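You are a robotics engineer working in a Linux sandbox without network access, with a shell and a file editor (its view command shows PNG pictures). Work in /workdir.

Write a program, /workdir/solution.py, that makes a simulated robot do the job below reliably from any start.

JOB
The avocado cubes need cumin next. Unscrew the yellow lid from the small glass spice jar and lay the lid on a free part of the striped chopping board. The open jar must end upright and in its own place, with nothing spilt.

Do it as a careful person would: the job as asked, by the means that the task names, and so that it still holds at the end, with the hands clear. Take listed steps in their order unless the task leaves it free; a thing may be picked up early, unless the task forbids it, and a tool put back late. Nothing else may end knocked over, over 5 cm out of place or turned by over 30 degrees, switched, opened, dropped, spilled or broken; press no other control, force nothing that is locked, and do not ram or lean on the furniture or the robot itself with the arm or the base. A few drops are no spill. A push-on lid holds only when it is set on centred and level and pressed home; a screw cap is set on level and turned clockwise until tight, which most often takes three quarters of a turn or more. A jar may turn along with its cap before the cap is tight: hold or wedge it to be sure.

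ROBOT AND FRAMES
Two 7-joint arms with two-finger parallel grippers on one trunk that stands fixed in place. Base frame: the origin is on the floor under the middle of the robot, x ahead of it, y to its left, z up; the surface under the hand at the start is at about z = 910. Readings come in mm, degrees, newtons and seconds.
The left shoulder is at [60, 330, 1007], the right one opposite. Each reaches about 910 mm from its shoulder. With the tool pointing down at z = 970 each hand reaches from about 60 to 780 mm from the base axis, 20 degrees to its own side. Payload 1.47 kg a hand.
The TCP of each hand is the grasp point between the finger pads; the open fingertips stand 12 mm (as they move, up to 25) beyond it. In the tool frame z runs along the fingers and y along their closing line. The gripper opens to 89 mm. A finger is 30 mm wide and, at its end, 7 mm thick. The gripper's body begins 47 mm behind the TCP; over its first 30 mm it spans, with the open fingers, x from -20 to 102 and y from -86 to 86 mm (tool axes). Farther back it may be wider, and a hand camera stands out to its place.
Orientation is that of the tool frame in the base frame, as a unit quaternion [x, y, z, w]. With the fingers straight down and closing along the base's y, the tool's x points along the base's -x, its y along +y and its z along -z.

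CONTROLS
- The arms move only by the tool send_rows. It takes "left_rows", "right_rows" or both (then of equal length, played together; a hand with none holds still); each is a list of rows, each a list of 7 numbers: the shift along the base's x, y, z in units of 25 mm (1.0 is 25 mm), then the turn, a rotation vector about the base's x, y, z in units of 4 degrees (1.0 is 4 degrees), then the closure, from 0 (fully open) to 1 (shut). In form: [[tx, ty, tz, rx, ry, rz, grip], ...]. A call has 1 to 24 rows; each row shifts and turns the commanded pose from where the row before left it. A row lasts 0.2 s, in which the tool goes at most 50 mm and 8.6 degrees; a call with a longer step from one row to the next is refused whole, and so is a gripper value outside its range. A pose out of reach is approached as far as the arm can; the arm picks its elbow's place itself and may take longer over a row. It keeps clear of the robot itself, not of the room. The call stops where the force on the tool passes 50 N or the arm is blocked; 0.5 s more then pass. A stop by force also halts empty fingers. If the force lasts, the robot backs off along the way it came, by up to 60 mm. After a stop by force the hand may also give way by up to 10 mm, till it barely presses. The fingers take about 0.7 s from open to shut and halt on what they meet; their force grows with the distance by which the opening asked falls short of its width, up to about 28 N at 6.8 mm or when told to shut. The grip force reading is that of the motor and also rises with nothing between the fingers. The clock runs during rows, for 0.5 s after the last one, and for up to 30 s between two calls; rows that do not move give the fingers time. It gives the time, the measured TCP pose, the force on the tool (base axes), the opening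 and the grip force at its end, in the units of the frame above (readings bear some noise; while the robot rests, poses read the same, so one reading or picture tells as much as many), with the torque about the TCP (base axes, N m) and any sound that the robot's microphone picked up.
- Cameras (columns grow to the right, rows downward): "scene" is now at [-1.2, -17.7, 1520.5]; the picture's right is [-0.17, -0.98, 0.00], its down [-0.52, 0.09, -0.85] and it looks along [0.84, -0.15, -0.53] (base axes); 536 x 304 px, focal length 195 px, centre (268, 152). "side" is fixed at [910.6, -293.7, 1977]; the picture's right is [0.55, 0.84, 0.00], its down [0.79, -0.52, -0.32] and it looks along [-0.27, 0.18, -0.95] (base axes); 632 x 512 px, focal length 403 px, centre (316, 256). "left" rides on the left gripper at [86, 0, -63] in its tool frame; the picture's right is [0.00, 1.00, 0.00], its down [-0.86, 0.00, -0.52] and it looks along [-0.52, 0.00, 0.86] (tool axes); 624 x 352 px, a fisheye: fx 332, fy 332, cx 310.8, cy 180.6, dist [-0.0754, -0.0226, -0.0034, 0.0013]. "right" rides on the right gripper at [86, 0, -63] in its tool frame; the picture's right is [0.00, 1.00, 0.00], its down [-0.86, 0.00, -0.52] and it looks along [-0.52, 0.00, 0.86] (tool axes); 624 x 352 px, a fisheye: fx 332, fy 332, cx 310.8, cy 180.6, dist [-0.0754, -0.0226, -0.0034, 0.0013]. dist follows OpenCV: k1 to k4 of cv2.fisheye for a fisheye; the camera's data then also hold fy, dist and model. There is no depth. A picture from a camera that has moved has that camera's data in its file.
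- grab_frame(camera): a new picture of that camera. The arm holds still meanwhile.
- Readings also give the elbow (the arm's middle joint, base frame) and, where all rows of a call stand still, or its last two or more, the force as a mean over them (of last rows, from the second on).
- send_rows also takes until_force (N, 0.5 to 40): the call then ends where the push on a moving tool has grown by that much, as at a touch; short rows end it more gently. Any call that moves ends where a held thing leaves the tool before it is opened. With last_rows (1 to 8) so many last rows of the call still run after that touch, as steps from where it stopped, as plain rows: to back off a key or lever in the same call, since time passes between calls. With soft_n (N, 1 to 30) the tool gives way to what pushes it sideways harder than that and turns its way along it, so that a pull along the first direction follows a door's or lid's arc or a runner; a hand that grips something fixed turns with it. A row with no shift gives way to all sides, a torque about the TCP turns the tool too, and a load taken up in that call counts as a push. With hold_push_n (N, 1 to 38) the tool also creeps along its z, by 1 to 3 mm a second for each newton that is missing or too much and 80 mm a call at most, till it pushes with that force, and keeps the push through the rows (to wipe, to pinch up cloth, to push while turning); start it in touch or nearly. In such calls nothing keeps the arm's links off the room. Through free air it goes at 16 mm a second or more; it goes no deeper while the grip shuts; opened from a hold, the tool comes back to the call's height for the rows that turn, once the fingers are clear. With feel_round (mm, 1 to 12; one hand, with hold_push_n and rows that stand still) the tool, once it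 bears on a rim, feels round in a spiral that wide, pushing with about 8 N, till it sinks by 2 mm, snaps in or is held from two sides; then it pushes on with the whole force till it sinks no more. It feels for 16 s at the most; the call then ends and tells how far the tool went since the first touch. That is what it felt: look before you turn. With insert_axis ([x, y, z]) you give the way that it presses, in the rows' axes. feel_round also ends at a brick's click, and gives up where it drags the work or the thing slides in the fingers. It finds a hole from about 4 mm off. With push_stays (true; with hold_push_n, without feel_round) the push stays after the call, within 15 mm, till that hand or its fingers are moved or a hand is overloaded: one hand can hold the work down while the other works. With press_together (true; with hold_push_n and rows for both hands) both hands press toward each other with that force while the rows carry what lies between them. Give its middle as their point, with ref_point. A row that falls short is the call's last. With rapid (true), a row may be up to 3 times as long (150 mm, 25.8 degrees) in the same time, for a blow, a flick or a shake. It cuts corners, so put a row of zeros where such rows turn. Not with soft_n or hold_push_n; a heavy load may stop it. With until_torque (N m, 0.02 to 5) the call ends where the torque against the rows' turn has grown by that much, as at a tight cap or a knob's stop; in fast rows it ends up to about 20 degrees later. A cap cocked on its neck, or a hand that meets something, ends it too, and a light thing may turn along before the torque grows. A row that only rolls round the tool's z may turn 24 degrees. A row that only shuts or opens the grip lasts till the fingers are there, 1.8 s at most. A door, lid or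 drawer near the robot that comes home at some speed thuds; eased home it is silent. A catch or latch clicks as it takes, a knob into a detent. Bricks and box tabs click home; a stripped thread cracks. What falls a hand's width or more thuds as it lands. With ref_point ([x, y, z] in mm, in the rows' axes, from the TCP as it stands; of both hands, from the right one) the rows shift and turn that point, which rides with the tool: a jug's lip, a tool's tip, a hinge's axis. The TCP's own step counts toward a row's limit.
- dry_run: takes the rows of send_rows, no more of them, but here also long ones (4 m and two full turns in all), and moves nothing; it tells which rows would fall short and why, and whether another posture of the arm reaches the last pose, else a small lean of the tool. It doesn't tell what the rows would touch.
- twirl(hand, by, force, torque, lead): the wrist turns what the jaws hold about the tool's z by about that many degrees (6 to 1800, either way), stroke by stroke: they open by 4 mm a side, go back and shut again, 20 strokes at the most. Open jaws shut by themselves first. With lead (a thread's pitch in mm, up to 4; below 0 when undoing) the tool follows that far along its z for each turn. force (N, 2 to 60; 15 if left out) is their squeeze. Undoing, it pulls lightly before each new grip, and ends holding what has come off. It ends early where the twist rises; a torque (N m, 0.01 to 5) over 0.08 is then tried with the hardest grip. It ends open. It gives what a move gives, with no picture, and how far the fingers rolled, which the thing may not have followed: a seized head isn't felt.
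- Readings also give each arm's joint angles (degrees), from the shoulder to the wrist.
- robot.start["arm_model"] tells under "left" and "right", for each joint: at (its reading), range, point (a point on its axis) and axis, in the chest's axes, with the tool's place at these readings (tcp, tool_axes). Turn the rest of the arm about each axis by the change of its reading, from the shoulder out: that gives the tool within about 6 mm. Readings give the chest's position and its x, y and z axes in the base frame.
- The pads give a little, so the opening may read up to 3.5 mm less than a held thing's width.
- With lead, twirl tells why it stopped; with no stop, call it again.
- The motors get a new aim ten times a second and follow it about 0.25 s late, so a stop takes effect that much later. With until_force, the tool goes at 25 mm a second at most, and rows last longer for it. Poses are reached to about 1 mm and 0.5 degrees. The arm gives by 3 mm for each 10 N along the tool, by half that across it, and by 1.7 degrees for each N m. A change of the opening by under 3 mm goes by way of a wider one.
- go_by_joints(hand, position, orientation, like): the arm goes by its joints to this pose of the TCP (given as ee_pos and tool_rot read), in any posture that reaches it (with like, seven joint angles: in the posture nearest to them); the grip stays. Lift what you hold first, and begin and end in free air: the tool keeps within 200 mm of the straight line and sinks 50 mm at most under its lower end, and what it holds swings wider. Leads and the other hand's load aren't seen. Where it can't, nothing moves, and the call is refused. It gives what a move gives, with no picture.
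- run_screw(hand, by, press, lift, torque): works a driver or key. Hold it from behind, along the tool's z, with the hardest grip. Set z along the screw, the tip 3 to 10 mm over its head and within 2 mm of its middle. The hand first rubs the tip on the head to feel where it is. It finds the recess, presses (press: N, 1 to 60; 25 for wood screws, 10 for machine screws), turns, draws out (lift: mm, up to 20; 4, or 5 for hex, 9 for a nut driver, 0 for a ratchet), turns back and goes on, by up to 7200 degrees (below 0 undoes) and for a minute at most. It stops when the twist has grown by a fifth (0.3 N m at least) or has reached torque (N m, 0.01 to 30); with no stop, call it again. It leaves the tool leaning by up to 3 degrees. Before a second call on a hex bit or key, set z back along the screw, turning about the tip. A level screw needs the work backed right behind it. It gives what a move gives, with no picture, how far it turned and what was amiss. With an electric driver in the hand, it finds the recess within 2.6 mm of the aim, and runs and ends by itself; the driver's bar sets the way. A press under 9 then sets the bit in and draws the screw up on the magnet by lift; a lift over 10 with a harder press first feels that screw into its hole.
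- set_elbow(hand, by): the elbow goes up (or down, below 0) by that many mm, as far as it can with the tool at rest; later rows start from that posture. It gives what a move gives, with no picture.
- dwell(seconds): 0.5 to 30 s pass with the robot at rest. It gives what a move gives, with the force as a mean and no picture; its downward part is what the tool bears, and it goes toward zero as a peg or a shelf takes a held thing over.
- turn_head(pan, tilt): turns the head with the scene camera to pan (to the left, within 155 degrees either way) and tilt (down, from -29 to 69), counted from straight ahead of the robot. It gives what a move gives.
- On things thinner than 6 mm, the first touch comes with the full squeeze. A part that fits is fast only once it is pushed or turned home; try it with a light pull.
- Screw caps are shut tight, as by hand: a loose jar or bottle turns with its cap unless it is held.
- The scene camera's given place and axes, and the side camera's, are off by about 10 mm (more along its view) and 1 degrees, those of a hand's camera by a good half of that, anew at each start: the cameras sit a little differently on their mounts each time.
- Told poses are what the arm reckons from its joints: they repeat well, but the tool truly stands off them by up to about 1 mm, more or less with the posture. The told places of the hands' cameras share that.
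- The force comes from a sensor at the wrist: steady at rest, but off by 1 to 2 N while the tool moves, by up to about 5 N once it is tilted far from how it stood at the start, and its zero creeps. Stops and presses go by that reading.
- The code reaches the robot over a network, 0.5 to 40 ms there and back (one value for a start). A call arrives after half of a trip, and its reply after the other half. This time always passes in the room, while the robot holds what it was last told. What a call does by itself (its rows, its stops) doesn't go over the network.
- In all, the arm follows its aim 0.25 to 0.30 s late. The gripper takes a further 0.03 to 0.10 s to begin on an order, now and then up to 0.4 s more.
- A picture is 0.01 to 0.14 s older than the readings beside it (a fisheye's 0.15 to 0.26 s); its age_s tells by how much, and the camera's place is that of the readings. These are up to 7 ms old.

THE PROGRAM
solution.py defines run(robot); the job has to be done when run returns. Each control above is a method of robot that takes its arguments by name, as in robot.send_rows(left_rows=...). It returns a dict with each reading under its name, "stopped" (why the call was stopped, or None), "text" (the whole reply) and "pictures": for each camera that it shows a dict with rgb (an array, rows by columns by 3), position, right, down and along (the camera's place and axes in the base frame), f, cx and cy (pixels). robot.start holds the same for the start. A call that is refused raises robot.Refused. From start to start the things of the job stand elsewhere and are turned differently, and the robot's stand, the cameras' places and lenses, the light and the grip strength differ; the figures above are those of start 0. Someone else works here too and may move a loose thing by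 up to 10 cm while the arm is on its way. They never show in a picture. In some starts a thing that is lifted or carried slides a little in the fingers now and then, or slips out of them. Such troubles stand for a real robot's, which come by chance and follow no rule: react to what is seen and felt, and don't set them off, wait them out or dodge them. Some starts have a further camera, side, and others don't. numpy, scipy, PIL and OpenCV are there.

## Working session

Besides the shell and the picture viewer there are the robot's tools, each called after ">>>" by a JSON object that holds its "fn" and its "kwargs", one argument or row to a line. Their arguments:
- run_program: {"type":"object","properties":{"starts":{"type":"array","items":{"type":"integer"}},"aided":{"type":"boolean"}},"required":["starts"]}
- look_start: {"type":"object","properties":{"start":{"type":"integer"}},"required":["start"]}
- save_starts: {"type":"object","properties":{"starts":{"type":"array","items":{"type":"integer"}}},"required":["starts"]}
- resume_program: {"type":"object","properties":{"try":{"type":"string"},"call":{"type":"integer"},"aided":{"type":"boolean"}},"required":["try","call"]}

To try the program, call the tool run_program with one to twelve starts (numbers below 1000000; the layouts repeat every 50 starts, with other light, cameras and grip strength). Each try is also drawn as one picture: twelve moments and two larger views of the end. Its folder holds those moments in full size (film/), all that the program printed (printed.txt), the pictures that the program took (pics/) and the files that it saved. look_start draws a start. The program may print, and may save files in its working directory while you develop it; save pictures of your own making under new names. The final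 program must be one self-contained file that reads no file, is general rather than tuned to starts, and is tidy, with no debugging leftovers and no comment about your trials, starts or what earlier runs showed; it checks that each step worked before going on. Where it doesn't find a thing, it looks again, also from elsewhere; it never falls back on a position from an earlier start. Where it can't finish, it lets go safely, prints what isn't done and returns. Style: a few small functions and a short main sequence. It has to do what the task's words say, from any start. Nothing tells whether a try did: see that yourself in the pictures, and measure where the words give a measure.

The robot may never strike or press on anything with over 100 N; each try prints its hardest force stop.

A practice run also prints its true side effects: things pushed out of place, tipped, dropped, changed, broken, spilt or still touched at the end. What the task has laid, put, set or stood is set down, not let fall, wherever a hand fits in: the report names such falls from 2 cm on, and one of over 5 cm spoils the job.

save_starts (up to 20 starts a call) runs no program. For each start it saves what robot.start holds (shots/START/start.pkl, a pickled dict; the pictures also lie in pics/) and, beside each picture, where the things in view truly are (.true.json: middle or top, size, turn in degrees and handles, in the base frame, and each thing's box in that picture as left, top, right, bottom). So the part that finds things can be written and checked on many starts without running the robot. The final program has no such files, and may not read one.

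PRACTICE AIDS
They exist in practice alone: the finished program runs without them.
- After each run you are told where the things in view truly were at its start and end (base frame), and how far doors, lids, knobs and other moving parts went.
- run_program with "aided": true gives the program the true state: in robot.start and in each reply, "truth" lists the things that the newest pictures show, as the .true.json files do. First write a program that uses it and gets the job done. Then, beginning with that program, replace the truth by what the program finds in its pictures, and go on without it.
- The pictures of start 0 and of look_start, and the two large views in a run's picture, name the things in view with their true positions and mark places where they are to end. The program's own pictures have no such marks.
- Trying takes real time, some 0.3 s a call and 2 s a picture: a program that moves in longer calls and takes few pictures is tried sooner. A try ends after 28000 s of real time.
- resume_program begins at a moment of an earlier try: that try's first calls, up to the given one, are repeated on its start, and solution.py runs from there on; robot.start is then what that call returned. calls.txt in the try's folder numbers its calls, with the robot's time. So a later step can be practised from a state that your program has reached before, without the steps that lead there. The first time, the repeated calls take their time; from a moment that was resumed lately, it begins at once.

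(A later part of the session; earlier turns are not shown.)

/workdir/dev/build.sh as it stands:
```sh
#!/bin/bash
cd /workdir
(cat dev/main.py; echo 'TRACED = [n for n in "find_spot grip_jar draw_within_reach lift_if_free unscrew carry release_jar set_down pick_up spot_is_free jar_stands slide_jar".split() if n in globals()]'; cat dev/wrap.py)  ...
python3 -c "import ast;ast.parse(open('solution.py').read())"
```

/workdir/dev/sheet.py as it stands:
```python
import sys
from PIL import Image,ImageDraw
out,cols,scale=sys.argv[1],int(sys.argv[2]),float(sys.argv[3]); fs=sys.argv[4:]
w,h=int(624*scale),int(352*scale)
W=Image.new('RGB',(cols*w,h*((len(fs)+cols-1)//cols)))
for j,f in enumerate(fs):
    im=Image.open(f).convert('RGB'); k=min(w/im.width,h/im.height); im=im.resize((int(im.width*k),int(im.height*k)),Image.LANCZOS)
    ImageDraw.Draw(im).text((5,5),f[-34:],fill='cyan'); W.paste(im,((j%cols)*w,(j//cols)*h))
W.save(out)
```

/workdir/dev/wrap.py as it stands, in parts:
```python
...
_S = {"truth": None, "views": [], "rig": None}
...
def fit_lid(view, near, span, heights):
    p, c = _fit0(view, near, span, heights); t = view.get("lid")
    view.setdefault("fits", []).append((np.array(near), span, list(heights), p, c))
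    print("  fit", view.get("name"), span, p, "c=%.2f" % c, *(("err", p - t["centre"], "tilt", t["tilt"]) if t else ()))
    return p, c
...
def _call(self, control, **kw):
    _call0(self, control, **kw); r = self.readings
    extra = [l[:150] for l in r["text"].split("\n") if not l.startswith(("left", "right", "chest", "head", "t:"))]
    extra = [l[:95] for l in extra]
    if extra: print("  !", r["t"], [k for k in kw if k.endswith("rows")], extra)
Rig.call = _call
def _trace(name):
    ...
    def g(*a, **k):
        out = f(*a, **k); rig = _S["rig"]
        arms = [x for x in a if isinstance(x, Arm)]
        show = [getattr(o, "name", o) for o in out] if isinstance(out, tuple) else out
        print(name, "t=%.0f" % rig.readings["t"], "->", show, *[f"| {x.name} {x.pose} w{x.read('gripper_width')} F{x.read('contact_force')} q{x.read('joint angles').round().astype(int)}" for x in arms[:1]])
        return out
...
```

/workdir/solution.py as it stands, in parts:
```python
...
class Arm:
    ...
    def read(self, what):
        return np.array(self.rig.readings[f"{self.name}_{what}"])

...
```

View /workdir/runs/009_start1/film.png

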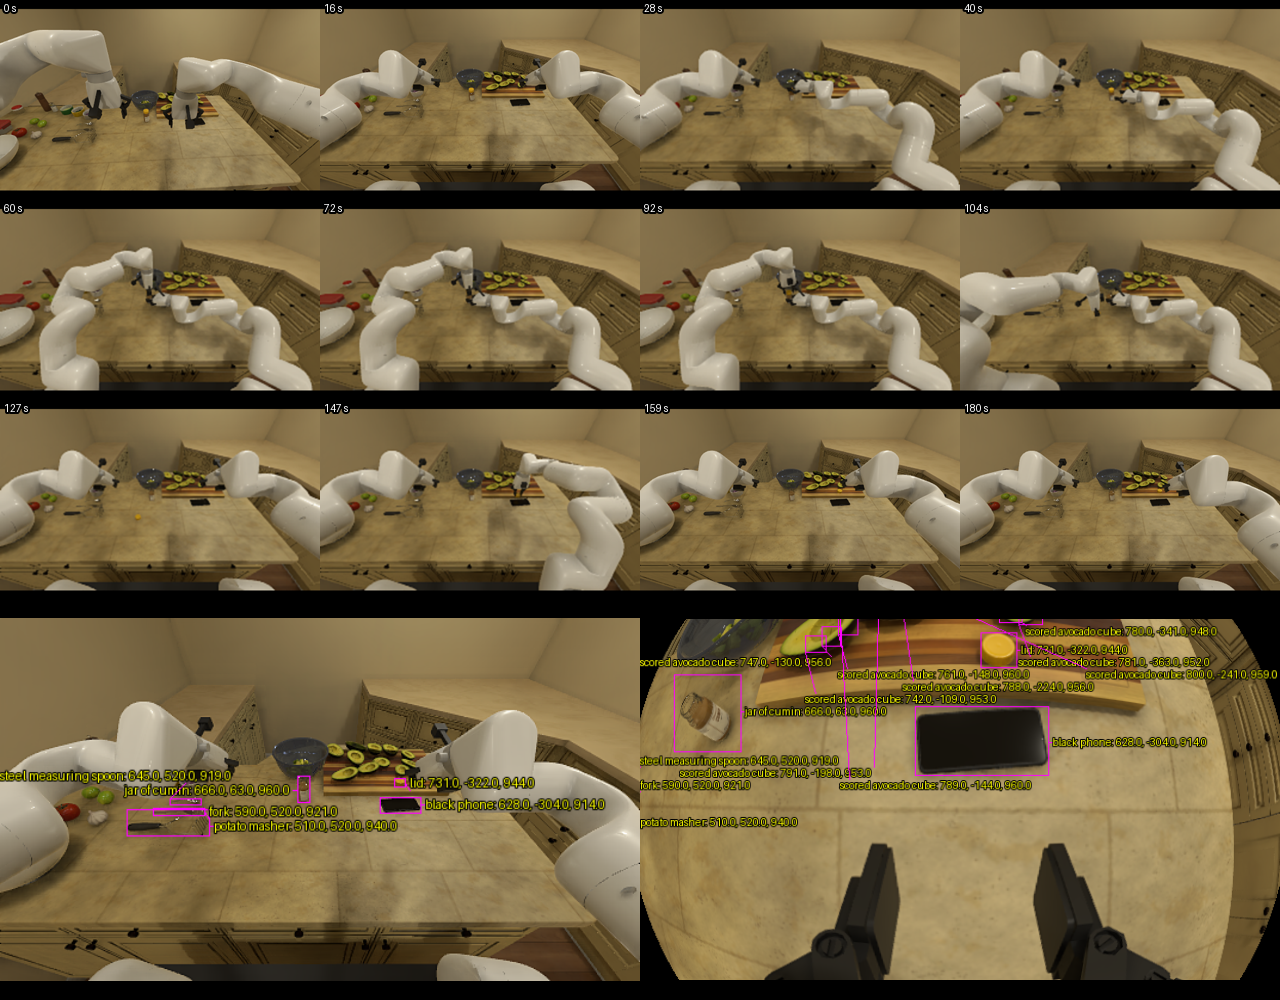

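```bash
cd /workdir && P=runs/009_start1/pics; python3 dev/sheet.py v/a.png 3 0.75 $P/016_right.png $P/018_right.png $P/020_right.png $P/034_right.png $P/037_right.png $P/039_right.png $P/116_right.png $P/123_right.png $P/128_right.png $P/141_right.png $P/147_right.png $P/152_right.png; sed -n 116,130p runs/009_start1/calls.txt | cut -c1-220
```

```text
116 163.0 s send_rows
117 163.0 s grab_frame
118 164.2 s send_rows
119 164.2 s grab_frame
120 166.7 s send_rows
121 168.5 s send_rows
122 169.4 s send_rows
123 170.6 s send_rows
124 170.6 s grab_frame
125 171.9 s send_rows
126 174.3 s send_rows
127 175.3 s send_rows
128 176.7 s send_rows
129 176.7 s grab_frame
130 177.6 s send_rows
```

View /workdir/v/a.png

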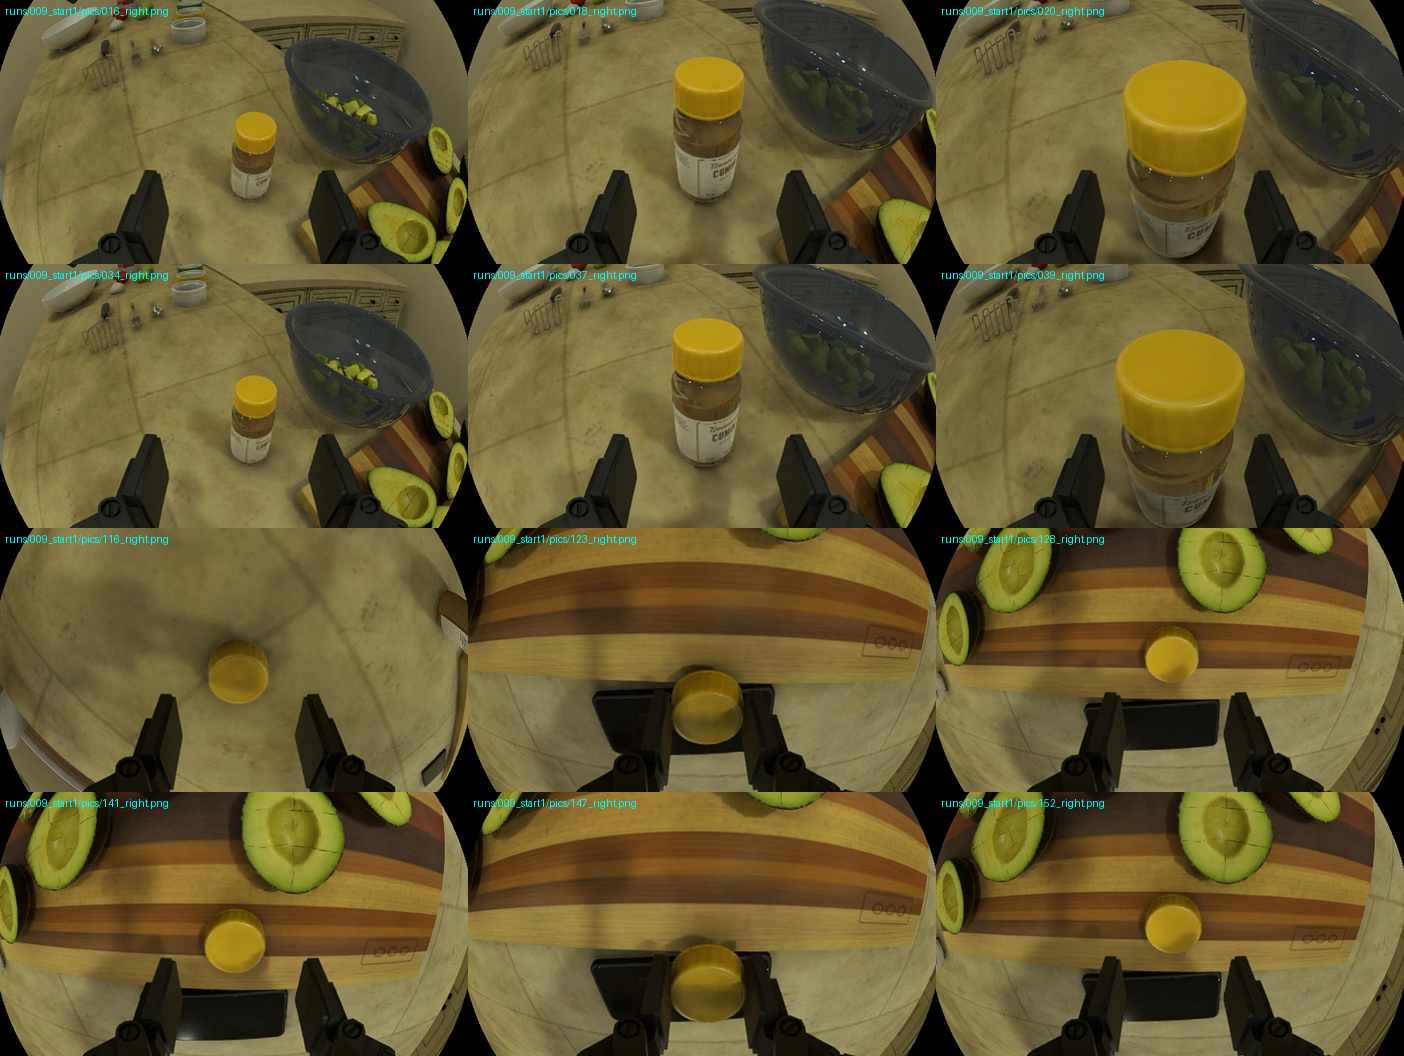

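```bash
cd /workdir && python3 - <<'E'
s=open('dev/wrap.py').read()
s=s.replace('_S = {','_LOG = open("log.txt", "w")\ndef _p(*a): print(*a, file=_LOG, flush=True)\n_S = {',1)
s=s.replace('    print("  fit"','    _p("  fit"').replace('if extra: print(','if extra: _p(').replace('        print(name, "t=','        _p(name, "t=')
s=s.replace('view.get("name"), span, p,','len(_S["views"]) - 1, view.get("name"), span, p,')
open('dev/wrap.py','w').write(s)
E
dev/build.sh; tail -30 solution.py | head -12
```

```text
    return view
Rig.look = _look
_fit0 = fit_lid
def fit_lid(view, near, span, heights):
    p, c = _fit0(view, near, span, heights); t = view.get("lid")
    view.setdefault("fits", []).append((np.array(near), span, list(heights), p, c))
    _p("  fit", len(_S["views"]) - 1, view.get("name"), span, p, "c=%.2f" % c, *(("err", p - t["centre"], "tilt", t["tilt"]) if t else ()))
    return p, c
_call0 = Rig.call
def _call(self, control, **kw):
    _call0(self, control, **kw); r = self.readings
    extra = [l[:150] for l in r["text"].split("\n") if not l.startswith(("left", "right", "chest", "head", "t:"))]
```

>>> {"fn": "run_program", "kwargs": {
  "starts": [2,3,4,6,7,8,9,10],
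  "aided": true
}}

```text
start 2: the program ran to its end; ended at 109 s after 74 calls; force stops 0; side effects: none; picture: runs/010_start2/film.png
truly, at the start (base frame, mm): jar of cumin middle [631.0, -5.0, 960.0], turned 43.0 degrees; chopping board top [847.0, -235.0, 935.0], turned -90.0 degrees; lid middle [631.0, -5.0, 1004.0], turned 43.0 degrees; black phone middle [628.0, -254.0, 914.0], turned -85.0 degrees
truly, at the end (base frame, mm): jar of cumin middle [633.0, -5.0, 960.0], turned 44.0 degrees; chopping board top [847.0, -235.0, 935.0], turned -90.0 degrees; black phone middle [628.0, -254.0, 914.0], turned -85.0 degrees; lid middle [727.0, -270.0, 944.0], turned 30.0 degrees; potato masher middle [510.0, 570.0, 940.0], turned -90.0 degrees; scored avocado cube middle [781.0, -312.0, 952.0], turned -177.0 degrees; scored avocado cube middle [780.0, -291.0, 948.0], turned -177.0 degrees; fork middle [590.0, 570.0, 921.0], turned -90.0 degrees; scored avocado cube middle [803.0, -313.0, 952.0], turned -177.0 degrees; scored avocado cube middle [788.0, -174.0, 956.0], turned 97.0 degrees; scored avocado cube middle [802.0, -290.0, 947.0], turned -177.0 degrees; small avocado half middle [800.0, -300.0, 950.0], turned -177.0 degrees; scored avocado cube middle [801.0, -191.0, 959.0], turned 97.0 degrees; scored avocado cube middle [747.0, -80.0, 956.0], turned 103.0 degrees; scored avocado cube middle [761.0, -98.0, 960.0], turned 103.0 degrees; dab of avocado pulp middle [772.0, 124.0, 938.0], turned -90.0 degrees
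Done: the jar stands open and its lid lies on the board.

start 3: the program ran to its end; ended at 206 s after 155 calls; force stops 0; side effects: none; picture: runs/010_start3/film.png
truly, at the start (base frame, mm): jar of cumin middle [424.0, 180.0, 960.0], turned 76.0 degrees; chopping board top [897.0, -185.0, 935.0], turned -90.0 degrees; lid middle [424.0, 180.0, 1004.0], turned 76.0 degrees; black phone middle [678.0, -204.0, 914.0], turned -85.0 degrees; third worktop cupboard drawer middle [485.0, 160.0, 761.0], slid to 0.0 (shut 0.0, open 340.0)
truly, at the end (base frame, mm): jar of cumin middle [423.0, 180.0, 960.0], turned 76.0 degrees; chopping board top [897.0, -185.0, 935.0], turned -90.0 degrees; lid middle [272.0, 243.0, 919.0], turned 36.0 degrees; black phone middle [678.0, -204.0, 914.0], turned -85.0 degrees; fourth worktop cupboard drawer middle [485.0, -320.0, 761.0], slid to 0.0 (shut 0.0, open 340.0); scored avocado cube middle [831.0, -263.0, 952.0], turned -177.0 degrees; third worktop cupboard drawer middle [485.0, 160.0, 761.0], slid to 0.0 (shut 0.0, open 340.0); scored avocado cube middle [830.0, -241.0, 948.0], turned -177.0 degrees; potato masher middle [560.0, 620.0, 940.0], turned -90.0 degrees; dab of avocado pulp middle [822.0, 174.0, 938.0], turned -90.0 degrees; scored avocado cube middle [853.0, -263.0, 952.0], turned -177.0 degrees; small avocado half middle [850.0, -250.0, 950.0], turned -177.0 degrees; fork middle [640.0, 620.0, 921.0], turned -90.0 degrees; scored avocado cube middle [852.0, -240.0, 947.0], turned -177.0 degrees; avocado cube middle [855.0, 210.0, 940.0], turned -99.0 degrees; scored avocado cube middle [872.0, -259.0, 953.0], turned -177.0 degrees
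truly, parts that move: third worktop cupboard drawer slides from 0 (shut) to 340 (open) mm: 0 at the start, 0 to 0 on the way, 0 at the end; fourth worktop cupboard drawer slides from 0 (shut) to 340 (open) mm: 0 at the start, 0 to 0 on the way, 0 at the end
Not done: the lid does not lie on the board.

start 4: the program ran to its end; ended at 105 s after 72 calls; force stops 0; side effects: none; picture: runs/010_start4/film.png
truly, at the start (base frame, mm): jar of cumin middle [506.0, -134.0, 960.0], turned 16.0 degrees; chopping board top [897.0, -235.0, 935.0], turned -90.0 degrees; lid middle [506.0, -134.0, 1004.0], turned 16.0 degrees; third worktop cupboard drawer middle [485.0, 110.0, 761.0], slid to 0.0 (shut 0.0, open 340.0)
truly, at the end (base frame, mm): jar of cumin middle [508.0, -134.0, 960.0], turned 17.0 degrees; chopping board top [897.0, -235.0, 935.0], turned -90.0 degrees; black phone middle [678.0, -254.0, 914.0], turned -85.0 degrees; lid middle [764.0, -269.0, 944.0], turned 18.0 degrees; potato masher middle [560.0, 570.0, 940.0], turned -90.0 degrees; fork middle [640.0, 570.0, 921.0], turned -90.0 degrees; fourth worktop cupboard drawer middle [485.0, -370.0, 761.0], slid to 0.0 (shut 0.0, open 340.0); scored avocado cube middle [831.0, -313.0, 952.0], turned -177.0 degrees; scored avocado cube middle [830.0, -291.0, 948.0], turned -177.0 degrees; steel measuring spoon middle [695.0, 570.0, 919.0], turned -90.0 degrees; scored avocado cube middle [838.0, -174.0, 956.0], turned 97.0 degrees; scored avocado cube middle [797.0, -80.0, 956.0], turned 103.0 degrees; scored avocado cube middle [853.0, -313.0, 952.0], turned -177.0 degrees; scored avocado cube middle [852.0, -290.0, 947.0], turned -177.0 degrees; small avocado half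 middle [850.0, -300.0, 950.0], turned -177.0 degrees; scored avocado cube middle [811.0, -98.0, 960.0], turned 103.0 degrees
truly, parts that move: third worktop cupboard drawer slides from 0 (shut) to 340 (open) mm: 0 at the start, 0 to 0 on the way, 0 at the end; fourth worktop cupboard drawer slides from 0 (shut) to 340 (open) mm: 0 at the start, 0 to 0 on the way, 0 at the end
Done: the jar stands open and its lid lies on the board.

start 6: the program ran to its end; ended at 108 s after 72 calls; force stops 0; side effects: none; picture: runs/010_start6/film.png
truly, at the start (base frame, mm): jar of cumin middle [479.0, -206.0, 960.0], turned -124.0 degrees; chopping board top [897.0, -285.0, 935.0], turned -90.0 degrees; lid middle [479.0, -206.0, 1004.0], turned -124.0 degrees; third worktop cupboard drawer middle [485.0, 60.0, 761.0], slid to 0.0 (shut 0.0, open 340.0)
truly, at the end (base frame, mm): jar of cumin middle [480.0, -206.0, 960.0], turned -124.0 degrees; chopping board top [897.0, -285.0, 935.0], turned -90.0 degrees; black phone middle [678.0, -304.0, 914.0], turned -85.0 degrees; potato masher middle [560.0, 520.0, 940.0], turned -90.0 degrees; fork middle [640.0, 520.0, 921.0], turned -90.0 degrees; lid middle [777.0, -314.0, 944.0], turned -121.0 degrees; steel measuring spoon middle [695.0, 520.0, 919.0], turned -90.0 degrees; scored avocado cube middle [797.0, -130.0, 956.0], turned 103.0 degrees; scored avocado cube middle [811.0, -148.0, 960.0], turned 103.0 degrees; scored avocado cube middle [792.0, -109.0, 953.0], turned 103.0 degrees; scored avocado cube middle [830.0, -341.0, 948.0], turned -177.0 degrees; scored avocado cube middle [838.0, -224.0, 956.0], turned 97.0 degrees; scored avocado cube middle [831.0, -363.0, 952.0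], turned -177.0 degrees; fourth worktop cupboard drawer middle [485.0, -420.0, 761.0], slid to 0.0 (shut 0.0, open 340.0); scored avocado cube middle [850.0, -241.0, 959.0], turned 97.0 degrees; scored avocado cube middle [841.0, -198.0, 953.0], turned 97.0 degrees
truly, parts that move: third worktop cupboard drawer slides from 0 (shut) to 340 (open) mm: 0 at the start, 0 to 0 on the way, 0 at the end; fourth worktop cupboard drawer slides from 0 (shut) to 340 (open) mm: 0 at the start, 0 to 0 on the way, 0 at the end
Done: the jar stands open and its lid lies on the board.

start 7: the program ran to its end; ended at 143 s after 98 calls; force stops 0; side effects: none; picture: runs/010_start7/film.png
truly, at the start (base frame, mm): jar of cumin middle [593.0, 133.0, 960.0], turned -49.0 degrees; chopping board top [847.0, -285.0, 935.0], turned -90.0 degrees; lid middle [593.0, 133.0, 1004.0], turned -49.0 degrees; black phone middle [628.0, -304.0, 914.0], turned -85.0 degrees
truly, at the end (base frame, mm): jar of cumin middle [592.0, 131.0, 960.0], turned -48.0 degrees; chopping board top [847.0, -285.0, 935.0], turned -90.0 degrees; black phone middle [628.0, -304.0, 914.0], turned -85.0 degrees; potato masher middle [510.0, 520.0, 940.0], turned -90.0 degrees; lid middle [732.0, -323.0, 944.0], turned -143.0 degrees; fork middle [590.0, 520.0, 921.0], turned -90.0 degrees; steel measuring spoon middle [645.0, 520.0, 919.0], turned -90.0 degrees; scored avocado cube middle [747.0, -130.0, 956.0], turned 103.0 degrees; scored avocado cube middle [761.0, -148.0, 960.0], turned 103.0 degrees; scored avocado cube middle [788.0, -224.0, 956.0], turned 97.0 degrees; scored avocado cube middle [780.0, -341.0, 948.0], turned -177.0 degrees; scored avocado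 cube middle [742.0, -109.0, 953.0], turned 103.0 degrees; scored avocado cube middle [781.0, -363.0, 952.0], turned -177.0 degrees; scored avocado cube middle [800.0, -241.0, 959.0], turned 97.0 degrees; scored avocado cube middle [791.0, -198.0, 953.0], turned 97.0 degrees; scored avocado cube middle [789.0, -144.0, 960.0], turned 103.0 degrees
truly, parts that move: third worktop cupboard drawer slides from 0 (shut) to 340 (open) mm: 0 at the start, 0 to 0 on the way, 0 at the end; second worktop cupboard drawer slides from 0 (shut) to 340 (open) mm: 0 at the start, 0 to 0 on the way, 0 at the end
Done: the jar stands open and its lid lies on the board.

start 8: the program ran to its end; ended at 181 s after 128 calls; force stops 0; side effects: none; picture: runs/010_start8/film.png
truly, at the start (base frame, mm): jar of cumin middle [527.0, 135.0, 960.0], turned 118.0 degrees; chopping board top [847.0, -285.0, 935.0], turned -90.0 degrees; lid middle [527.0, 135.0, 1004.0], turned 118.0 degrees; potato masher middle [510.0, 520.0, 940.0], turned -90.0 degrees; third worktop cupboard drawer middle [435.0, 60.0, 761.0], slid to 0.0 (shut 0.0, open 340.0); black phone middle [628.0, -304.0, 914.0], turned -85.0 degrees
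truly, at the end (base frame, mm): jar of cumin middle [525.0, 135.0, 960.0], turned 119.0 degrees; chopping board top [847.0, -285.0, 935.0], turned -90.0 degrees; black phone middle [628.0, -304.0, 914.0], turned -85.0 degrees; potato masher middle [510.0, 520.0, 940.0], turned -90.0 degrees; fork middle [590.0, 520.0, 921.0], turned -90.0 degrees; lid middle [736.0, -324.0, 944.0], turned 27.0 degrees; steel measuring spoon middle [645.0, 520.0, 919.0], turned -90.0 degrees; scored avocado cube middle [747.0, -130.0, 956.0], turned 103.0 degrees; scored avocado cube middle [761.0, -148.0, 960.0], turned 103.0 degrees; scored avocado cube middle [788.0, -224.0, 956.0], turned 97.0 degrees; scored avocado cube middle [780.0, -341.0, 948.0], turned -177.0 degrees; scored avocado cube middle [742.0, -109.0, 953.0], turned 103.0 degrees; scored avocado cube middle [781.0, -363.0, 952.0], turned -177.0 degrees; scored avocado cube middle [800.0, -241.0, 959.0], turned 97.0 degrees; scored avocado cube middle [791.0, -198.0, 953.0], turned 97.0 degrees; scored avocado cube middle [789.0, -144.0, 960.0], turned 103.0 degrees
truly, parts that move: third worktop cupboard drawer slides from 0 (shut) to 340 (open) mm: 0 at the start, 0 to 0 on the way, 0 at the end; second worktop cupboard drawer slides from 0 (shut) to 340 (open) mm: 0 at the start, 0 to 0 on the way, 0 at the end
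Done: the jar stands open and its lid lies on the board.

start 9: the program ran to its end; ended at 206 s after 154 calls; force stops 0; side effects: none; picture: runs/010_start9/film.png
truly, at the start (base frame, mm): jar of cumin middle [467.0, 152.0, 960.0], turned -175.0 degrees; chopping board top [847.0, -235.0, 935.0], turned -90.0 degrees; lid middle [467.0, 152.0, 1004.0], turned -175.0 degrees
truly, at the end (base frame, mm): jar of cumin middle [468.0, 152.0, 960.0], turned -175.0 degrees; chopping board top [847.0, -235.0, 935.0], turned -90.0 degrees; black phone middle [628.0, -254.0, 914.0], turned -85.0 degrees; lid middle [318.0, 219.0, 919.0], turned 146.0 degrees; potato masher middle [510.0, 570.0, 940.0], turned -90.0 degrees; scored avocado cube middle [781.0, -313.0, 952.0], turned -177.0 degrees; scored avocado cube middle [780.0, -291.0, 948.0], turned -177.0 degrees; fork middle [590.0, 570.0, 921.0], turned -90.0 degrees; scored avocado cube middle [803.0, -313.0, 952.0], turned -177.0 degrees; scored avocado cube middle [788.0, -174.0, 956.0], turned 97.0 degrees; scored avocado cube middle [802.0, -290.0, 947.0], turned -177.0 degrees; dab of avocado pulp middle [772.0, 124.0, 938.0], turned -90.0 degrees; small avocado half middle [800.0, -300.0, 950.0], turned -177.0 degrees; scored avocado cube middle [800.0, -191.0, 959.0], turned 97.0 degrees; scored avocado cube middle [747.0, -80.0, 956.0], turned 103.0 degrees; scored avocado cube middle [761.0, -98.0, 960.0], turned 103.0 degrees
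truly, parts that move: third worktop cupboard drawer slides from 0 (shut) to 340 (open) mm: 0 at the start, 0 to 0 on the way, 0 at the end
Not done: the lid does not lie on the board.

start 10: the program ran to its end; ended at 121 s after 80 calls; force stops 0; side effects: none; picture: runs/010_start10/film.png
truly, at the start (base frame, mm): jar of cumin middle [385.0, -59.0, 960.0], turned -170.0 degrees; chopping board top [847.0, -185.0, 935.0], turned -90.0 degrees; lid middle [385.0, -59.0, 1004.0], turned -170.0 degrees; black phone middle [628.0, -204.0, 914.0], turned -85.0 degrees; third worktop cupboard drawer middle [435.0, 160.0, 761.0], slid to 0.0 (shut 0.0, open 340.0); scored avocado cube middle [742.0, -9.0, 953.0], turned 103.0 degrees; scored avocado cube middle [744.0, 14.0, 951.0], turned 103.0 degrees; scored avocado cube middle [755.0, 40.0, 950.0], turned 103.0 degrees; scored avocado cube middle [747.0, -30.0, 956.0], turned 103.0 degrees
truly, at the end (base frame, mm): jar of cumin middle [385.0, -59.0, 960.0], turned -169.0 degrees; chopping board top [847.0, -185.0, 935.0], turned -90.0 degrees; black phone middle [628.0, -204.0, 914.0], turned -85.0 degrees; lid middle [719.0, -238.0, 944.0], turned -139.0 degrees; scored avocado cube middle [781.0, -263.0, 952.0], turned -177.0 degrees; scored avocado cube middle [780.0, -241.0, 948.0], turned -177.0 degrees; dab of avocado pulp middle [772.0, 174.0, 938.0], turned -90.0 degrees; scored avocado cube middle [803.0, -263.0, 952.0], turned -177.0 degrees; small avocado half middle [800.0, -250.0, 950.0], turned -177.0 degrees; scored avocado cube middle [802.0, -240.0, 947.0], turned -177.0 degrees; scored avocado cube middle [822.0, -259.0, 953.0], turned -177.0 degrees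; avocado cube middle [805.0, 210.0, 940.0], turned -99.0 degrees; fourth worktop cupboard drawer middle [435.0, -320.0, 761.0], slid to 0.0 (shut 0.0, open 340.0); scored avocado cube middle [822.0, -239.0, 950.0], turned -177.0 degrees; scored avocado cube middle [788.0, -124.0, 956.0], turned 97.0 degrees; avocado cube middle [816.0, 239.0, 939.0], turned -88.0 degrees
truly, parts that move: third worktop cupboard drawer slides from 0 (shut) to 340 (open) mm: 0 at the start, 0 to 0 on the way, 0 at the end; fourth worktop cupboard drawer slides from 0 (shut) to 340 (open) mm: 0 at the start, 0 to 0 on the way, 0 at the end
Done: the jar stands open and its lid lies on the board.
```

```bash
cd /workdir; for s in 3 9; do echo == $s; sed -n '/^unscrew/,$p' runs/010_start$s/log.txt | cut -c1-170 | head -22; done; for s in 7 8; do echo == $s;  grep -v "^lift_if" runs/010_start$s/log.txt | cut -c1-150; done
```

```text
== 3
unscrew t=83 -> None | right [422.3 171.5 953.4  87.   15.1] w42.0 F[-2.3  1.9  4.8] q[154 -73 -94 131  18 -16 -94]
carry t=86 -> True | left [271.4 243.3 980.5 127.5  89.8] w39.2 F[-0.2  0.   0.1] q[ -4 -55  19 154  16  80 132]
release_jar t=94 -> True | right [ 479.7 -280.3 1149.6   -0.2   50. ] w76.3 F[-0.6  0.4  0.4] q[-13 -41  16 138  12  42  -2]
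  ! 98.5 ['left_rows'] ['stopped in row 18 (left hand): the force on the tool changed by as much as was asked; the comma']
set_down t=101 -> True | left [271.5 243.1 996.3 127.4  90.2] w53.9 F[-0.1 -0.2 -0.3] q[ -4 -56  19 152  16  82 132]
  fit 11 right 440 [836.5 -42.3 919. ] c=0.26 err [ 564.5 -285.2    0. ] tilt 0
  fit 11 left 440 [832.6  67.2 919. ] c=0.32 err [ 560.6 -175.8    0. ] tilt 0
  fit 11 scene 440 [281.3 239.8 919. ] c=0.98 err [ 9.3 -3.2  0. ] tilt 0
  fit 12 right 60 [269.6 244.  919. ] c=0.69 err [-2.4  1.   0. ] tilt 0
  fit 13 right 60 [271.2 244.8 919. ] c=0.72 err [-0.8  1.8  0. ] tilt 0
pick_up t=118 -> False | right [ 292.8  215.7 1061.9   65.3   88.4] w0.0 F[0.  0.  0.5] q[ 34  30  50  71 -23  87  14]
  fit 16 right 440 [834.7 -43.3 919. ] c=0.23 err [ 562.7 -286.3    0. ] tilt 0
  fit 16 left 440 [832.4  66.6 919. ] c=0.32 err [ 560.4 -176.4    0. ] tilt 0
  fit 16 scene 440 [281.3 240.3 919. ] c=0.98 err [ 9.3 -2.7  0. ] tilt 0
  fit 17 right 60 [270.4 245.6 919. ] c=0.72 err [-1.6  2.6  0. ] tilt 0
  fit 18 right 60 [271.9 244.7 919. ] c=0.72 err [-0.1  1.7  0. ] tilt 0
pick_up t=134 -> False | right [ 291.7  217.  1061.1   65.6   88.2] w0.0 F[-0.2  0.2  0.1] q[ 32  32  54  71 -26  88  16]
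  fit 21 right 440 [838.4 -42.3 919. ] c=0.23 err [ 566.4 -285.3    0. ] tilt 0
  fit 21 left 440 [831.4  67.7 919. ] c=0.32 err [ 559.4 -175.3    0. ] tilt 0
  fit 21 scene 440 [281.3 241.4 919. ] c=0.98 err [ 9.3 -1.6  0. ] tilt 0
  fit 22 right 60 [271.4 245.1 919. ] c=0.75 err [-0.6  2.1  0. ] tilt 0
  fit 23 right 60 [271.3 245.3 919. ] c=0.71 err [-0.7  2.3  0. ] tilt 0
== 9
unscrew t=84 -> None | right [466.2 144.1 953.5  81.   14.9] w41.2 F[0.8 0.5 6.2] q[151 -74 -94 130  18 -18 -93]
carry t=86 -> True | left [317.2 219.2 980.7 121.2  90. ] w38.4 F[-0.3 -0.3 -0.4] q[ -7 -44  24 148  17  74 128]
release_jar t=94 -> True | right [ 480.1 -281.  1149.7    0.1   50. ] w75.9 F[0.1 0.4 0.7] q[-14 -41  17 138  13  42  -3]
  ! 98.4 ['left_rows'] ['stopped in row 18 (left hand): the force on the tool changed by as much as was asked; the comma']
set_down t=101 -> True | left [317.6 220.2 995.1 121.2  89.9] w53.6 F[-0.2  0.   0. ] q[ -8 -44  24 146  17  76 127]
  fit 11 right 440 [327.7 214.1 919. ] c=0.65 err [ 9.7 -4.9  0. ] tilt 0
  fit 11 left 440 [772.8  12.1 919. ] c=0.32 err [ 454.8 -206.9    0. ] tilt 0
  fit 11 scene 440 [318.4 222.1 944. ] c=1.00 err [ 0.4  3.1 25. ] tilt 0
  fit 12 right 60 [320.8 218.1 919. ] c=0.72 err [ 2.8 -0.9  0. ] tilt 0
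  fit 13 right 60 [320.4 218.1 919. ] c=0.72 err [ 2.4 -0.9  0. ] tilt 0
pick_up t=118 -> False | right [ 323.4  210.2 1074.8   63.2   88.7] w0.0 F[-0.1  0.2 -0.2] q[ 33  34  51  64 -26  92  14]
  fit 16 right 440 [330.4 212.6 919. ] c=0.65 err [12.4 -6.4  0. ] tilt 0
  fit 16 left 440 [774.5  18.5 919. ] c=0.32 err [ 456.5 -200.5    0. ] tilt 0
  fit 16 scene 440 [333.4 232.4 919. ] c=1.00 err [15.4 13.4  0. ] tilt 0
  fit 17 right 60 [319.5 219.  919. ] c=0.75 err [1.5 0.  0. ] tilt 0
  fit 18 right 60 [320.8 218.8 919. ] c=0.70 err [ 2.8 -0.2  0. ] tilt 0
pick_up t=134 -> False | right [ 341.3  210.  1059.8   61.6   88.2] w0.0 F[-0.2  0.5 -0.3] q[ 31  35  52  65 -27  90  15]
  fit 21 right 440 [327.4 212.8 919. ] c=0.65 err [ 9.4 -6.2  0. ] tilt 0
  fit 21 left 440 [775.  19. 919.] c=0.31 err [ 457. -200.    0.] tilt 0
  fit 21 scene 440 [333.6 232.4 919. ] c=1.00 err [15.6 13.4  0. ] tilt 0
  fit 22 right 60 [320.7 218.4 919. ] c=0.73 err [ 2.7 -0.6  0. ] tilt 0
  fit 23 right 60 [320.3 218.7 919. ] c=0.73 err [ 2.3 -0.3  0. ] tilt 0
== 7
find_spot t=7 -> [ 734. -322.  935.] | right [ 519.8 -281.5 1148.6   -0.1   50.2] w88.9 F[0.6 0.3 0.1] q[  7 -31   0 133  -8  39  12]
  fit 3 right 440 [ 594.5  127.6 1004. ] c=0.96 err [ 1.5 -5.4  0. ] tilt 0
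  fit 3 left 440 [ 594.4  133.8 1004. ] c=0.58 err [1.4 0.8 0. ] tilt 0
  fit 3 scene 440 [ 571.8  131.4 1004. ] c=0.99 err [-21.2  -1.6   0. ] tilt 0
  fit 4 right 60 [ 593.   134.1 1004. ] c=0.93 err [0.  1.1 0. ] tilt 0
  fit 5 right 60 [ 591.8  132.6 1004. ] c=0.60 err [-1.2 -0.4  0. ] tilt 0
  fit 6 right 60 [ 593.   134.4 1004. ] c=0.64 err [-0.   1.4  0. ] tilt 0
grip_jar t=28 -> [ 593.   134.4 1004. ] | right [588.8 125.2 952.8  71.8  14.9] w42.9 F[-0.3  0.9  2.7] q[ 154  -72 -103  114   -3  -12  -72]
draw_within_reach t=28 -> [ 593.   134.4 1004. ] | right [588.8 125.2 952.8  71.8  14.9] w42.9 F[-0.3  0.9  2.7] q[ 154  -72 -103  114   -3  -12  -72]
  ! 28.9 ['right_rows'] ['the right forearm leant on something, up to 23 N']
  ! 30.0 ['left_rows'] ['the right forearm leant on something, up to 23 N']
  ! 33.0 ['left_rows'] ['the right forearm leant on something, up to 24 N']
  fit 7 left 24 [ 592.3  131.2 1004. ] c=0.76 err [ 0.3 -0.8 -2. ] tilt 1
  ! 34.9 ['left_rows'] ['the right forearm leant on something, up to 20 N']
  ! 36.4 ['left_rows'] ['the right forearm leant on something, up to 19 N']
  ! 37.4 [] ['the right forearm leant on something, up to 19 N']
  ! 38.6 ['left_rows'] ['the right forearm leant on something, up to 22 N']
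  ! 41.5 ['left_rows'] ['the right forearm leant on something, up to 31 N']
  ! 42.7 ['left_rows'] ['the right forearm leant on something, up to 18 N']
  ! 43.5 [] ['the right forearm leant on something, up to 18 N', 'stops so far: 1', 'stopped (right hand): the arm was blocked (forearm on something o
  ! 44.6 ['left_rows'] ['the right forearm leant on something, up to 20 N', 'stops so far: 2', 'stopped in row 1 (right hand): the arm was blocked (fo
  ! 45.1 ['left_rows'] ['the right forearm leant on something, up to 18 N', 'stops so far: 3', 'stopped in row 1 (right hand): the arm was blocked (fo
  ! 48.1 ['left_rows'] ['the right forearm leant on something, up to 7 N', 'stops so far: 3']
  ! 49.1 [] ['the right forearm leant on something, up to 6 N', 'stops so far: 3']
  ! 50.3 ['left_rows'] ['the right forearm leant on something, up to 18 N', 'stops so far: 3']
  ! 50.9 ['left_rows'] ['the right forearm leant on something, up to 19 N', 'stops so far: 4', 'stopped in row 1 (right hand): the arm was blocked (fo
  ! 51.4 ['left_rows'] ['the right forearm leant on something, up to 21 N', 'stops so far: 5', 'stopped in row 1 (right hand): the arm was blocked (fo
  ! 52.0 ['left_rows'] ['the right forearm leant on something, up to 16 N', 'stops so far: 6', 'stopped in row 1 (right hand): the arm was blocked (fo
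  ! 52.8 ['left_rows'] ['the right forearm leant on something, up to 21 N', 'stops so far: 7', 'stopped in row 1 (right hand): the arm was blocked (fo
  ! 53.5 ['left_rows'] ['stops so far: 7']
  ! 54.5 [] ['stops so far: 7']
  ! 56.1 ['left_rows'] ['stops so far: 7']
  ! 59.0 ['left_rows'] ['stops so far: 7']
  ! 60.2 ['left_rows'] ['stops so far: 7']
  ! 61.2 [] ['stops so far: 7']
  ! 62.0 ['left_rows'] ['stops so far: 7']
  ! 62.9 ['left_rows'] ['the right forearm leant on something, up to 4 N', 'stops so far: 7']
  ! 65.9 ['left_rows'] ['stops so far: 7']
  ! 66.9 [] ['stops so far: 7']
  ! 68.4 ['left_rows'] ['stops so far: 7']
  ! 71.4 ['left_rows'] ['stops so far: 7']
  ! 72.5 ['left_rows'] ['stops so far: 7']
  ! 73.5 [] ['stops so far: 7']
  ! 74.3 ['left_rows'] ['stops so far: 7']
  ! 75.3 ['left_rows'] ['stops so far: 7']
  ! 78.2 ['left_rows'] ['stops so far: 7']
  ! 79.2 [] ['stops so far: 7']
  ! 81.0 ['left_rows'] ['stops so far: 7']
  ! 83.9 ['left_rows'] ['stops so far: 7']
  ! 85.1 ['left_rows'] ['stops so far: 7']
  ! 86.1 [] ['stops so far: 7']
  ! 88.2 ['left_rows'] ['stops so far: 7']
  ! 89.2 [] ['stops so far: 7']
unscrew t=89 -> None | right [589.6 123.6 953.9  71.9  14.7] w42.9 F[-0.3  0.6 -1.5] q[ 154  -72 -102  114   -3  -12  -72]
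  ! 91.6 ['left_rows'] ['stops so far: 7']
carry t=92 -> True | left [437.6 191.3 981.3 112.   89.9] w38.8 F[0.2 0.1 0. ] q[ 13 -13   6 128   2  65 131]
  ! 92.4 ['right_rows'] ['stops so far: 7']
  ! 93.5 ['right_rows'] ['stops so far: 7']
  ! 95.5 ['right_rows'] ['stops so far: 7']
  ! 96.7 ['right_rows'] ['stops so far: 7']
  ! 99.6 ['right_rows'] ['stops so far: 7']
release_jar t=100 -> True | right [ 478.5 -279.2 1150.1    0.3   49.4] w76.0 F[0.6 0.3 0.3] q[  0 -40   7 139   0  41   7]
  ! 103.8 ['left_rows'] ['stops so far: 7', 'stopped in row 18 (left hand): the force on the tool changed by as much as was asked; the comma']
  ! 104.8 ['left_rows'] ['stops so far: 7']
  ! 106.4 ['left_rows'] ['stops so far: 7']
set_down t=106 -> True | left [438.8 191.3 995.4 112.   90.1] w54.0 F[0.2 0.2 0. ] q[ 13 -14   7 127   2  67 131]
  ! 107.3 ['right_rows'] ['stops so far: 7']
  ! 108.5 ['left_rows'] ['stops so far: 7']
  ! 112.5 ['left_rows'] ['stops so far: 7']
  ! 113.5 [] ['stops so far: 7']
  fit 11 right 440 [444.  185.6 919. ] c=0.98 err [ 6.  -5.4  0. ] tilt 0
  fit 11 left 440 [784.  -30.2 919. ] c=0.32 err [ 346.  -221.2    0. ] tilt 0
  fit 11 scene 440 [423.9 193.2 919. ] c=1.00 err [-14.1   2.2   0. ] tilt 0
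  ! 115.5 ['right_rows'] ['stops so far: 7']
  ! 119.0 ['right_rows'] ['stops so far: 7']
  fit 12 right 60 [442.5 191.4 919. ] c=0.63 err [4.5 0.4 0. ] tilt 0
  ! 120.2 ['right_rows'] ['stops so far: 7']
  fit 13 right 60 [438.7 194.2 919. ] c=0.51 err [0.7 3.2 0. ] tilt 0
  ! 122.8 ['right_rows'] ['stops so far: 7']
  ! 124.5 ['right_rows'] ['stops so far: 7']
pick_up t=124 -> True | right [437.9 193.2 936.   55.2  87.5] w39.1 F[-0.2  0.  -0.1] q[ 35  38  29  74 -19  70   9]
  ! 125.8 ['right_rows'] ['stops so far: 7']
  ! 131.2 ['right_rows'] ['stops so far: 7']
  ! 132.8 ['right_rows'] ['stops so far: 7']
carry t=133 -> True | right [ 684.6 -322.9  980.7    0.9   87.5] w39.1 F[-0.2  0.2 -0.2] q[-7 29 10 76 -5 72  3]
spot_is_free t=133 -> True
  ! 134.0 ['right_rows'] ['stops so far: 7']
carry t=134 -> True | right [ 732.9 -322.6  981.9    0.3   87.4] w39.1 F[ 0.1  0.  -0.3] q[-4 43  9 54 -6 81  3]
  ! 136.5 ['right_rows'] ['stops so far: 7', 'stopped in row 10 (right hand): the force on the tool changed by as much as was asked; the comm']
  ! 137.5 ['right_rows'] ['stops so far: 7']
  ! 139.1 ['right_rows'] ['stops so far: 7']
set_down t=139 -> True | right [ 729.5 -322.4 1020.3    0.5   87.5] w54.0 F[-0.1  0.1 -0.7] q[-3 44  9 45 -6 88  2]
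  fit 15 right 40 [ 733.6 -322.   944. ] c=0.59 err [1.6 1.  0. ] tilt 0
  ! 140.0 ['right_rows'] ['stops so far: 7']
  ! 143.2 ['right_rows'] ['stops so far: 7']
== 8
find_spot t=7 -> [ 736. -324.  935.] | right [ 519.8 -280.  1151.2   -0.1   50.1] w88.9 F[-1.2 -0.6  1.8] q[ -6 -31  11 132   3  39   4]
  fit 3 right 440 [ 530.1  126.7 1004. ] c=0.94 err [ 3.1 -8.3  0. ] tilt 0
  fit 3 left 440 [ 529.7  137.9 1004. ] c=0.80 err [2.7 2.9 0. ] tilt 0
  fit 3 scene 440 [ 513.2  154.2 1004. ] c=0.98 err [-13.8  19.2   0. ] tilt 0
  fit 4 right 60 [ 526.8  136.6 1004. ] c=0.93 err [-0.2  1.6  0. ] tilt 0
  fit 5 right 60 [ 527.3  135.4 1004. ] c=0.76 err [0.3 0.4 0. ] tilt 0
  fit 6 right 60 [ 526.7  135.5 1004. ] c=0.59 err [-0.3  0.5  0. ] tilt 0
grip_jar t=28 -> [ 526.7  135.5 1004. ] | right [524.1 127.  952.3  77.4  15. ] w42.0 F[0.4 2.5 0.8] q[150 -73 -97 124  14 -14 -89]
draw_within_reach t=28 -> [ 526.7  135.5 1004. ] | right [524.1 127.  952.3  77.4  15. ] w42.0 F[0.4 2.5 0.8] q[150 -73 -97 124  14 -14 -89]
  fit 7 left 24 [ 525.5  136.1 1004. ] c=0.59 err [-0.5  1.1 -1. ] tilt 0
unscrew t=84 -> None | right [523.6 127.5 952.3  77.5  14.8] w41.6 F[0.1 2.6 4.9] q[150 -73 -96 124  13 -14 -89]
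carry t=87 -> True | left [374.  199.7 980.4 117.7  89.9] w39.2 F[-0.1  0.  -0.5] q[  2 -27  17 139   9  67 132]
release_jar t=95 -> True | right [ 479.8 -280.5 1150.1   -0.1   49.9] w75.9 F[-0.9 -0.7  1.1] q[-10 -40  14 138   9  42   0]
  ! 98.7 ['left_rows'] ['stopped in row 18 (left hand): the force on the tool changed by as much as was asked; the comma']
set_down t=101 -> True | left [374.4 199.  995.7 117.7  90. ] w53.9 F[ 0.1 -0.5  0. ] q[  2 -28  18 137   9  70 132]
  fit 11 right 440 [381.2 193.8 919. ] c=0.97 err [ 6.2 -5.2  0. ] tilt 0
  fit 11 left 440 [779.3 -30.6 919. ] c=0.30 err [ 404.3 -229.6    0. ] tilt 0
  fit 11 scene 440 [363.3 219.7 919. ] c=1.00 err [-11.7  20.7   0. ] tilt 0
  fit 12 right 60 [378.1 201.2 919. ] c=0.63 err [3.1 2.2 0. ] tilt 0
  fit 13 right 60 [375.9 201.5 919. ] c=0.51 err [0.9 2.5 0. ] tilt 0
pick_up t=119 -> True | right [375.1 201.1 935.7  60.8  87.1] w38.8 F[0.  0.3 0.3] q[ 27  35  44  84 -26  68  13]
  ! 121.4 ['right_rows'] ['stopped in row 4 (right hand): the held thing left the tool; the commanded pose is now the meas']
carry t=121 -> False | right [375.  200.7 981.1  60.8  87.3] w0.0 F[0.1 0.  0.3] q[ 28  34  44  78 -23  74  12]
  fit 16 right 440 [394.3 174.4 919. ] c=0.98 err [10.3 -5.6  0. ] tilt 0
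  fit 16 left 440 [777.8 -28.5 919. ] c=0.33 err [ 393.8 -208.5    0. ] tilt 0
  fit 16 scene 440 [372.9 200.7 919. ] c=1.00 err [-11.1  20.7   0. ] tilt 0
  fit 17 right 60 [385.6 182.1 919. ] c=0.66 err [1.6 2.1 0. ] tilt 0
  fit 18 right 60 [385.1 181.7 919. ] c=0.48 err [1.1 1.7 0. ] tilt 0
pick_up t=141 -> True | right [384.  180.4 935.9  59.2  87. ] w38.8 F[-0.2  0.2  0. ] q[ 23  33  45  88 -25  66  14]
carry t=149 -> True | right [ 687.1 -323.9  980.5    0.3   87.1] w38.8 F[-0.3  0.7  0.4] q[-16  31  23  76 -12  73   7]
spot_is_free t=149 -> True
carry t=151 -> True | right [ 734.7 -323.9  981.7    0.5   87. ] w38.8 F[0.  0.3 0.5] q[-10  44  21  54 -15  81   6]
  ! 152.3 ['right_rows'] ['stopped in row 6 (right hand): the force on the tool changed by as much as was asked; the comma']
set_down t=155 -> True | right [ 731.7 -323.3 1031.8    0.3   87.1] w53.5 F[-0.1  0.1 -0.1] q[ -7  47  20  40 -15  92   5]
  fit 20 right 40 [ 717.7 -324.8  919. ] c=0.54 err [-10.3  -1.8 -25. ] tilt 0
  fit 23 right 440 [ 728.9 -322.3  944. ] c=0.53 err [0.9 0.7 0. ] tilt 0
  fit 23 left 440 [ 734.2 -350.4  919. ] c=0.61 err [  6.2 -27.4 -25. ] tilt 0
  fit 23 scene 440 [ 746.3 -311.1  919. ] c=0.71 err [ 18.3  11.9 -25. ] tilt 0
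  fit 24 right 60 [ 729.7 -322.3  944. ] c=0.84 err [1.7 0.7 0. ] tilt 0
  fit 25 right 60 [ 730.3 -323.7  944. ] c=0.56 err [ 2.3 -0.7  0. ] tilt 0
pick_up t=169 -> True | right [ 728.8 -323.3  961.9    1.1   85.1] w38.5 F[-0.1  0.3  0.4] q[-15  40  26  66 -18  73   8]
carry t=171 -> True | right [ 685.5 -324.   981.     0.7   87. ] w38.5 F[ 0.2 -0.1  0. ] q[-19  31  27  76 -14  73   8]
spot_is_free t=171 -> True
carry t=172 -> True | right [ 735.9 -324.1  982.5    0.7   87. ] w38.5 F[-0.5  0.1  0.1] q[-12  45  24  53 -17  82   7]
  ! 174.7 ['right_rows'] ['stopped in row 10 (right hand): the force on the tool changed by as much as was asked; the comm']
set_down t=177 -> True | right [ 732.9 -324.1 1020.3    0.6   87. ] w54.2 F[-0.1  0.1  0.3] q[ -9  46  23  44 -17  89   6]
  fit 27 right 40 [ 737.5 -324.1  944. ] c=0.62 err [ 1.5 -0.1  0. ] tilt 0
```

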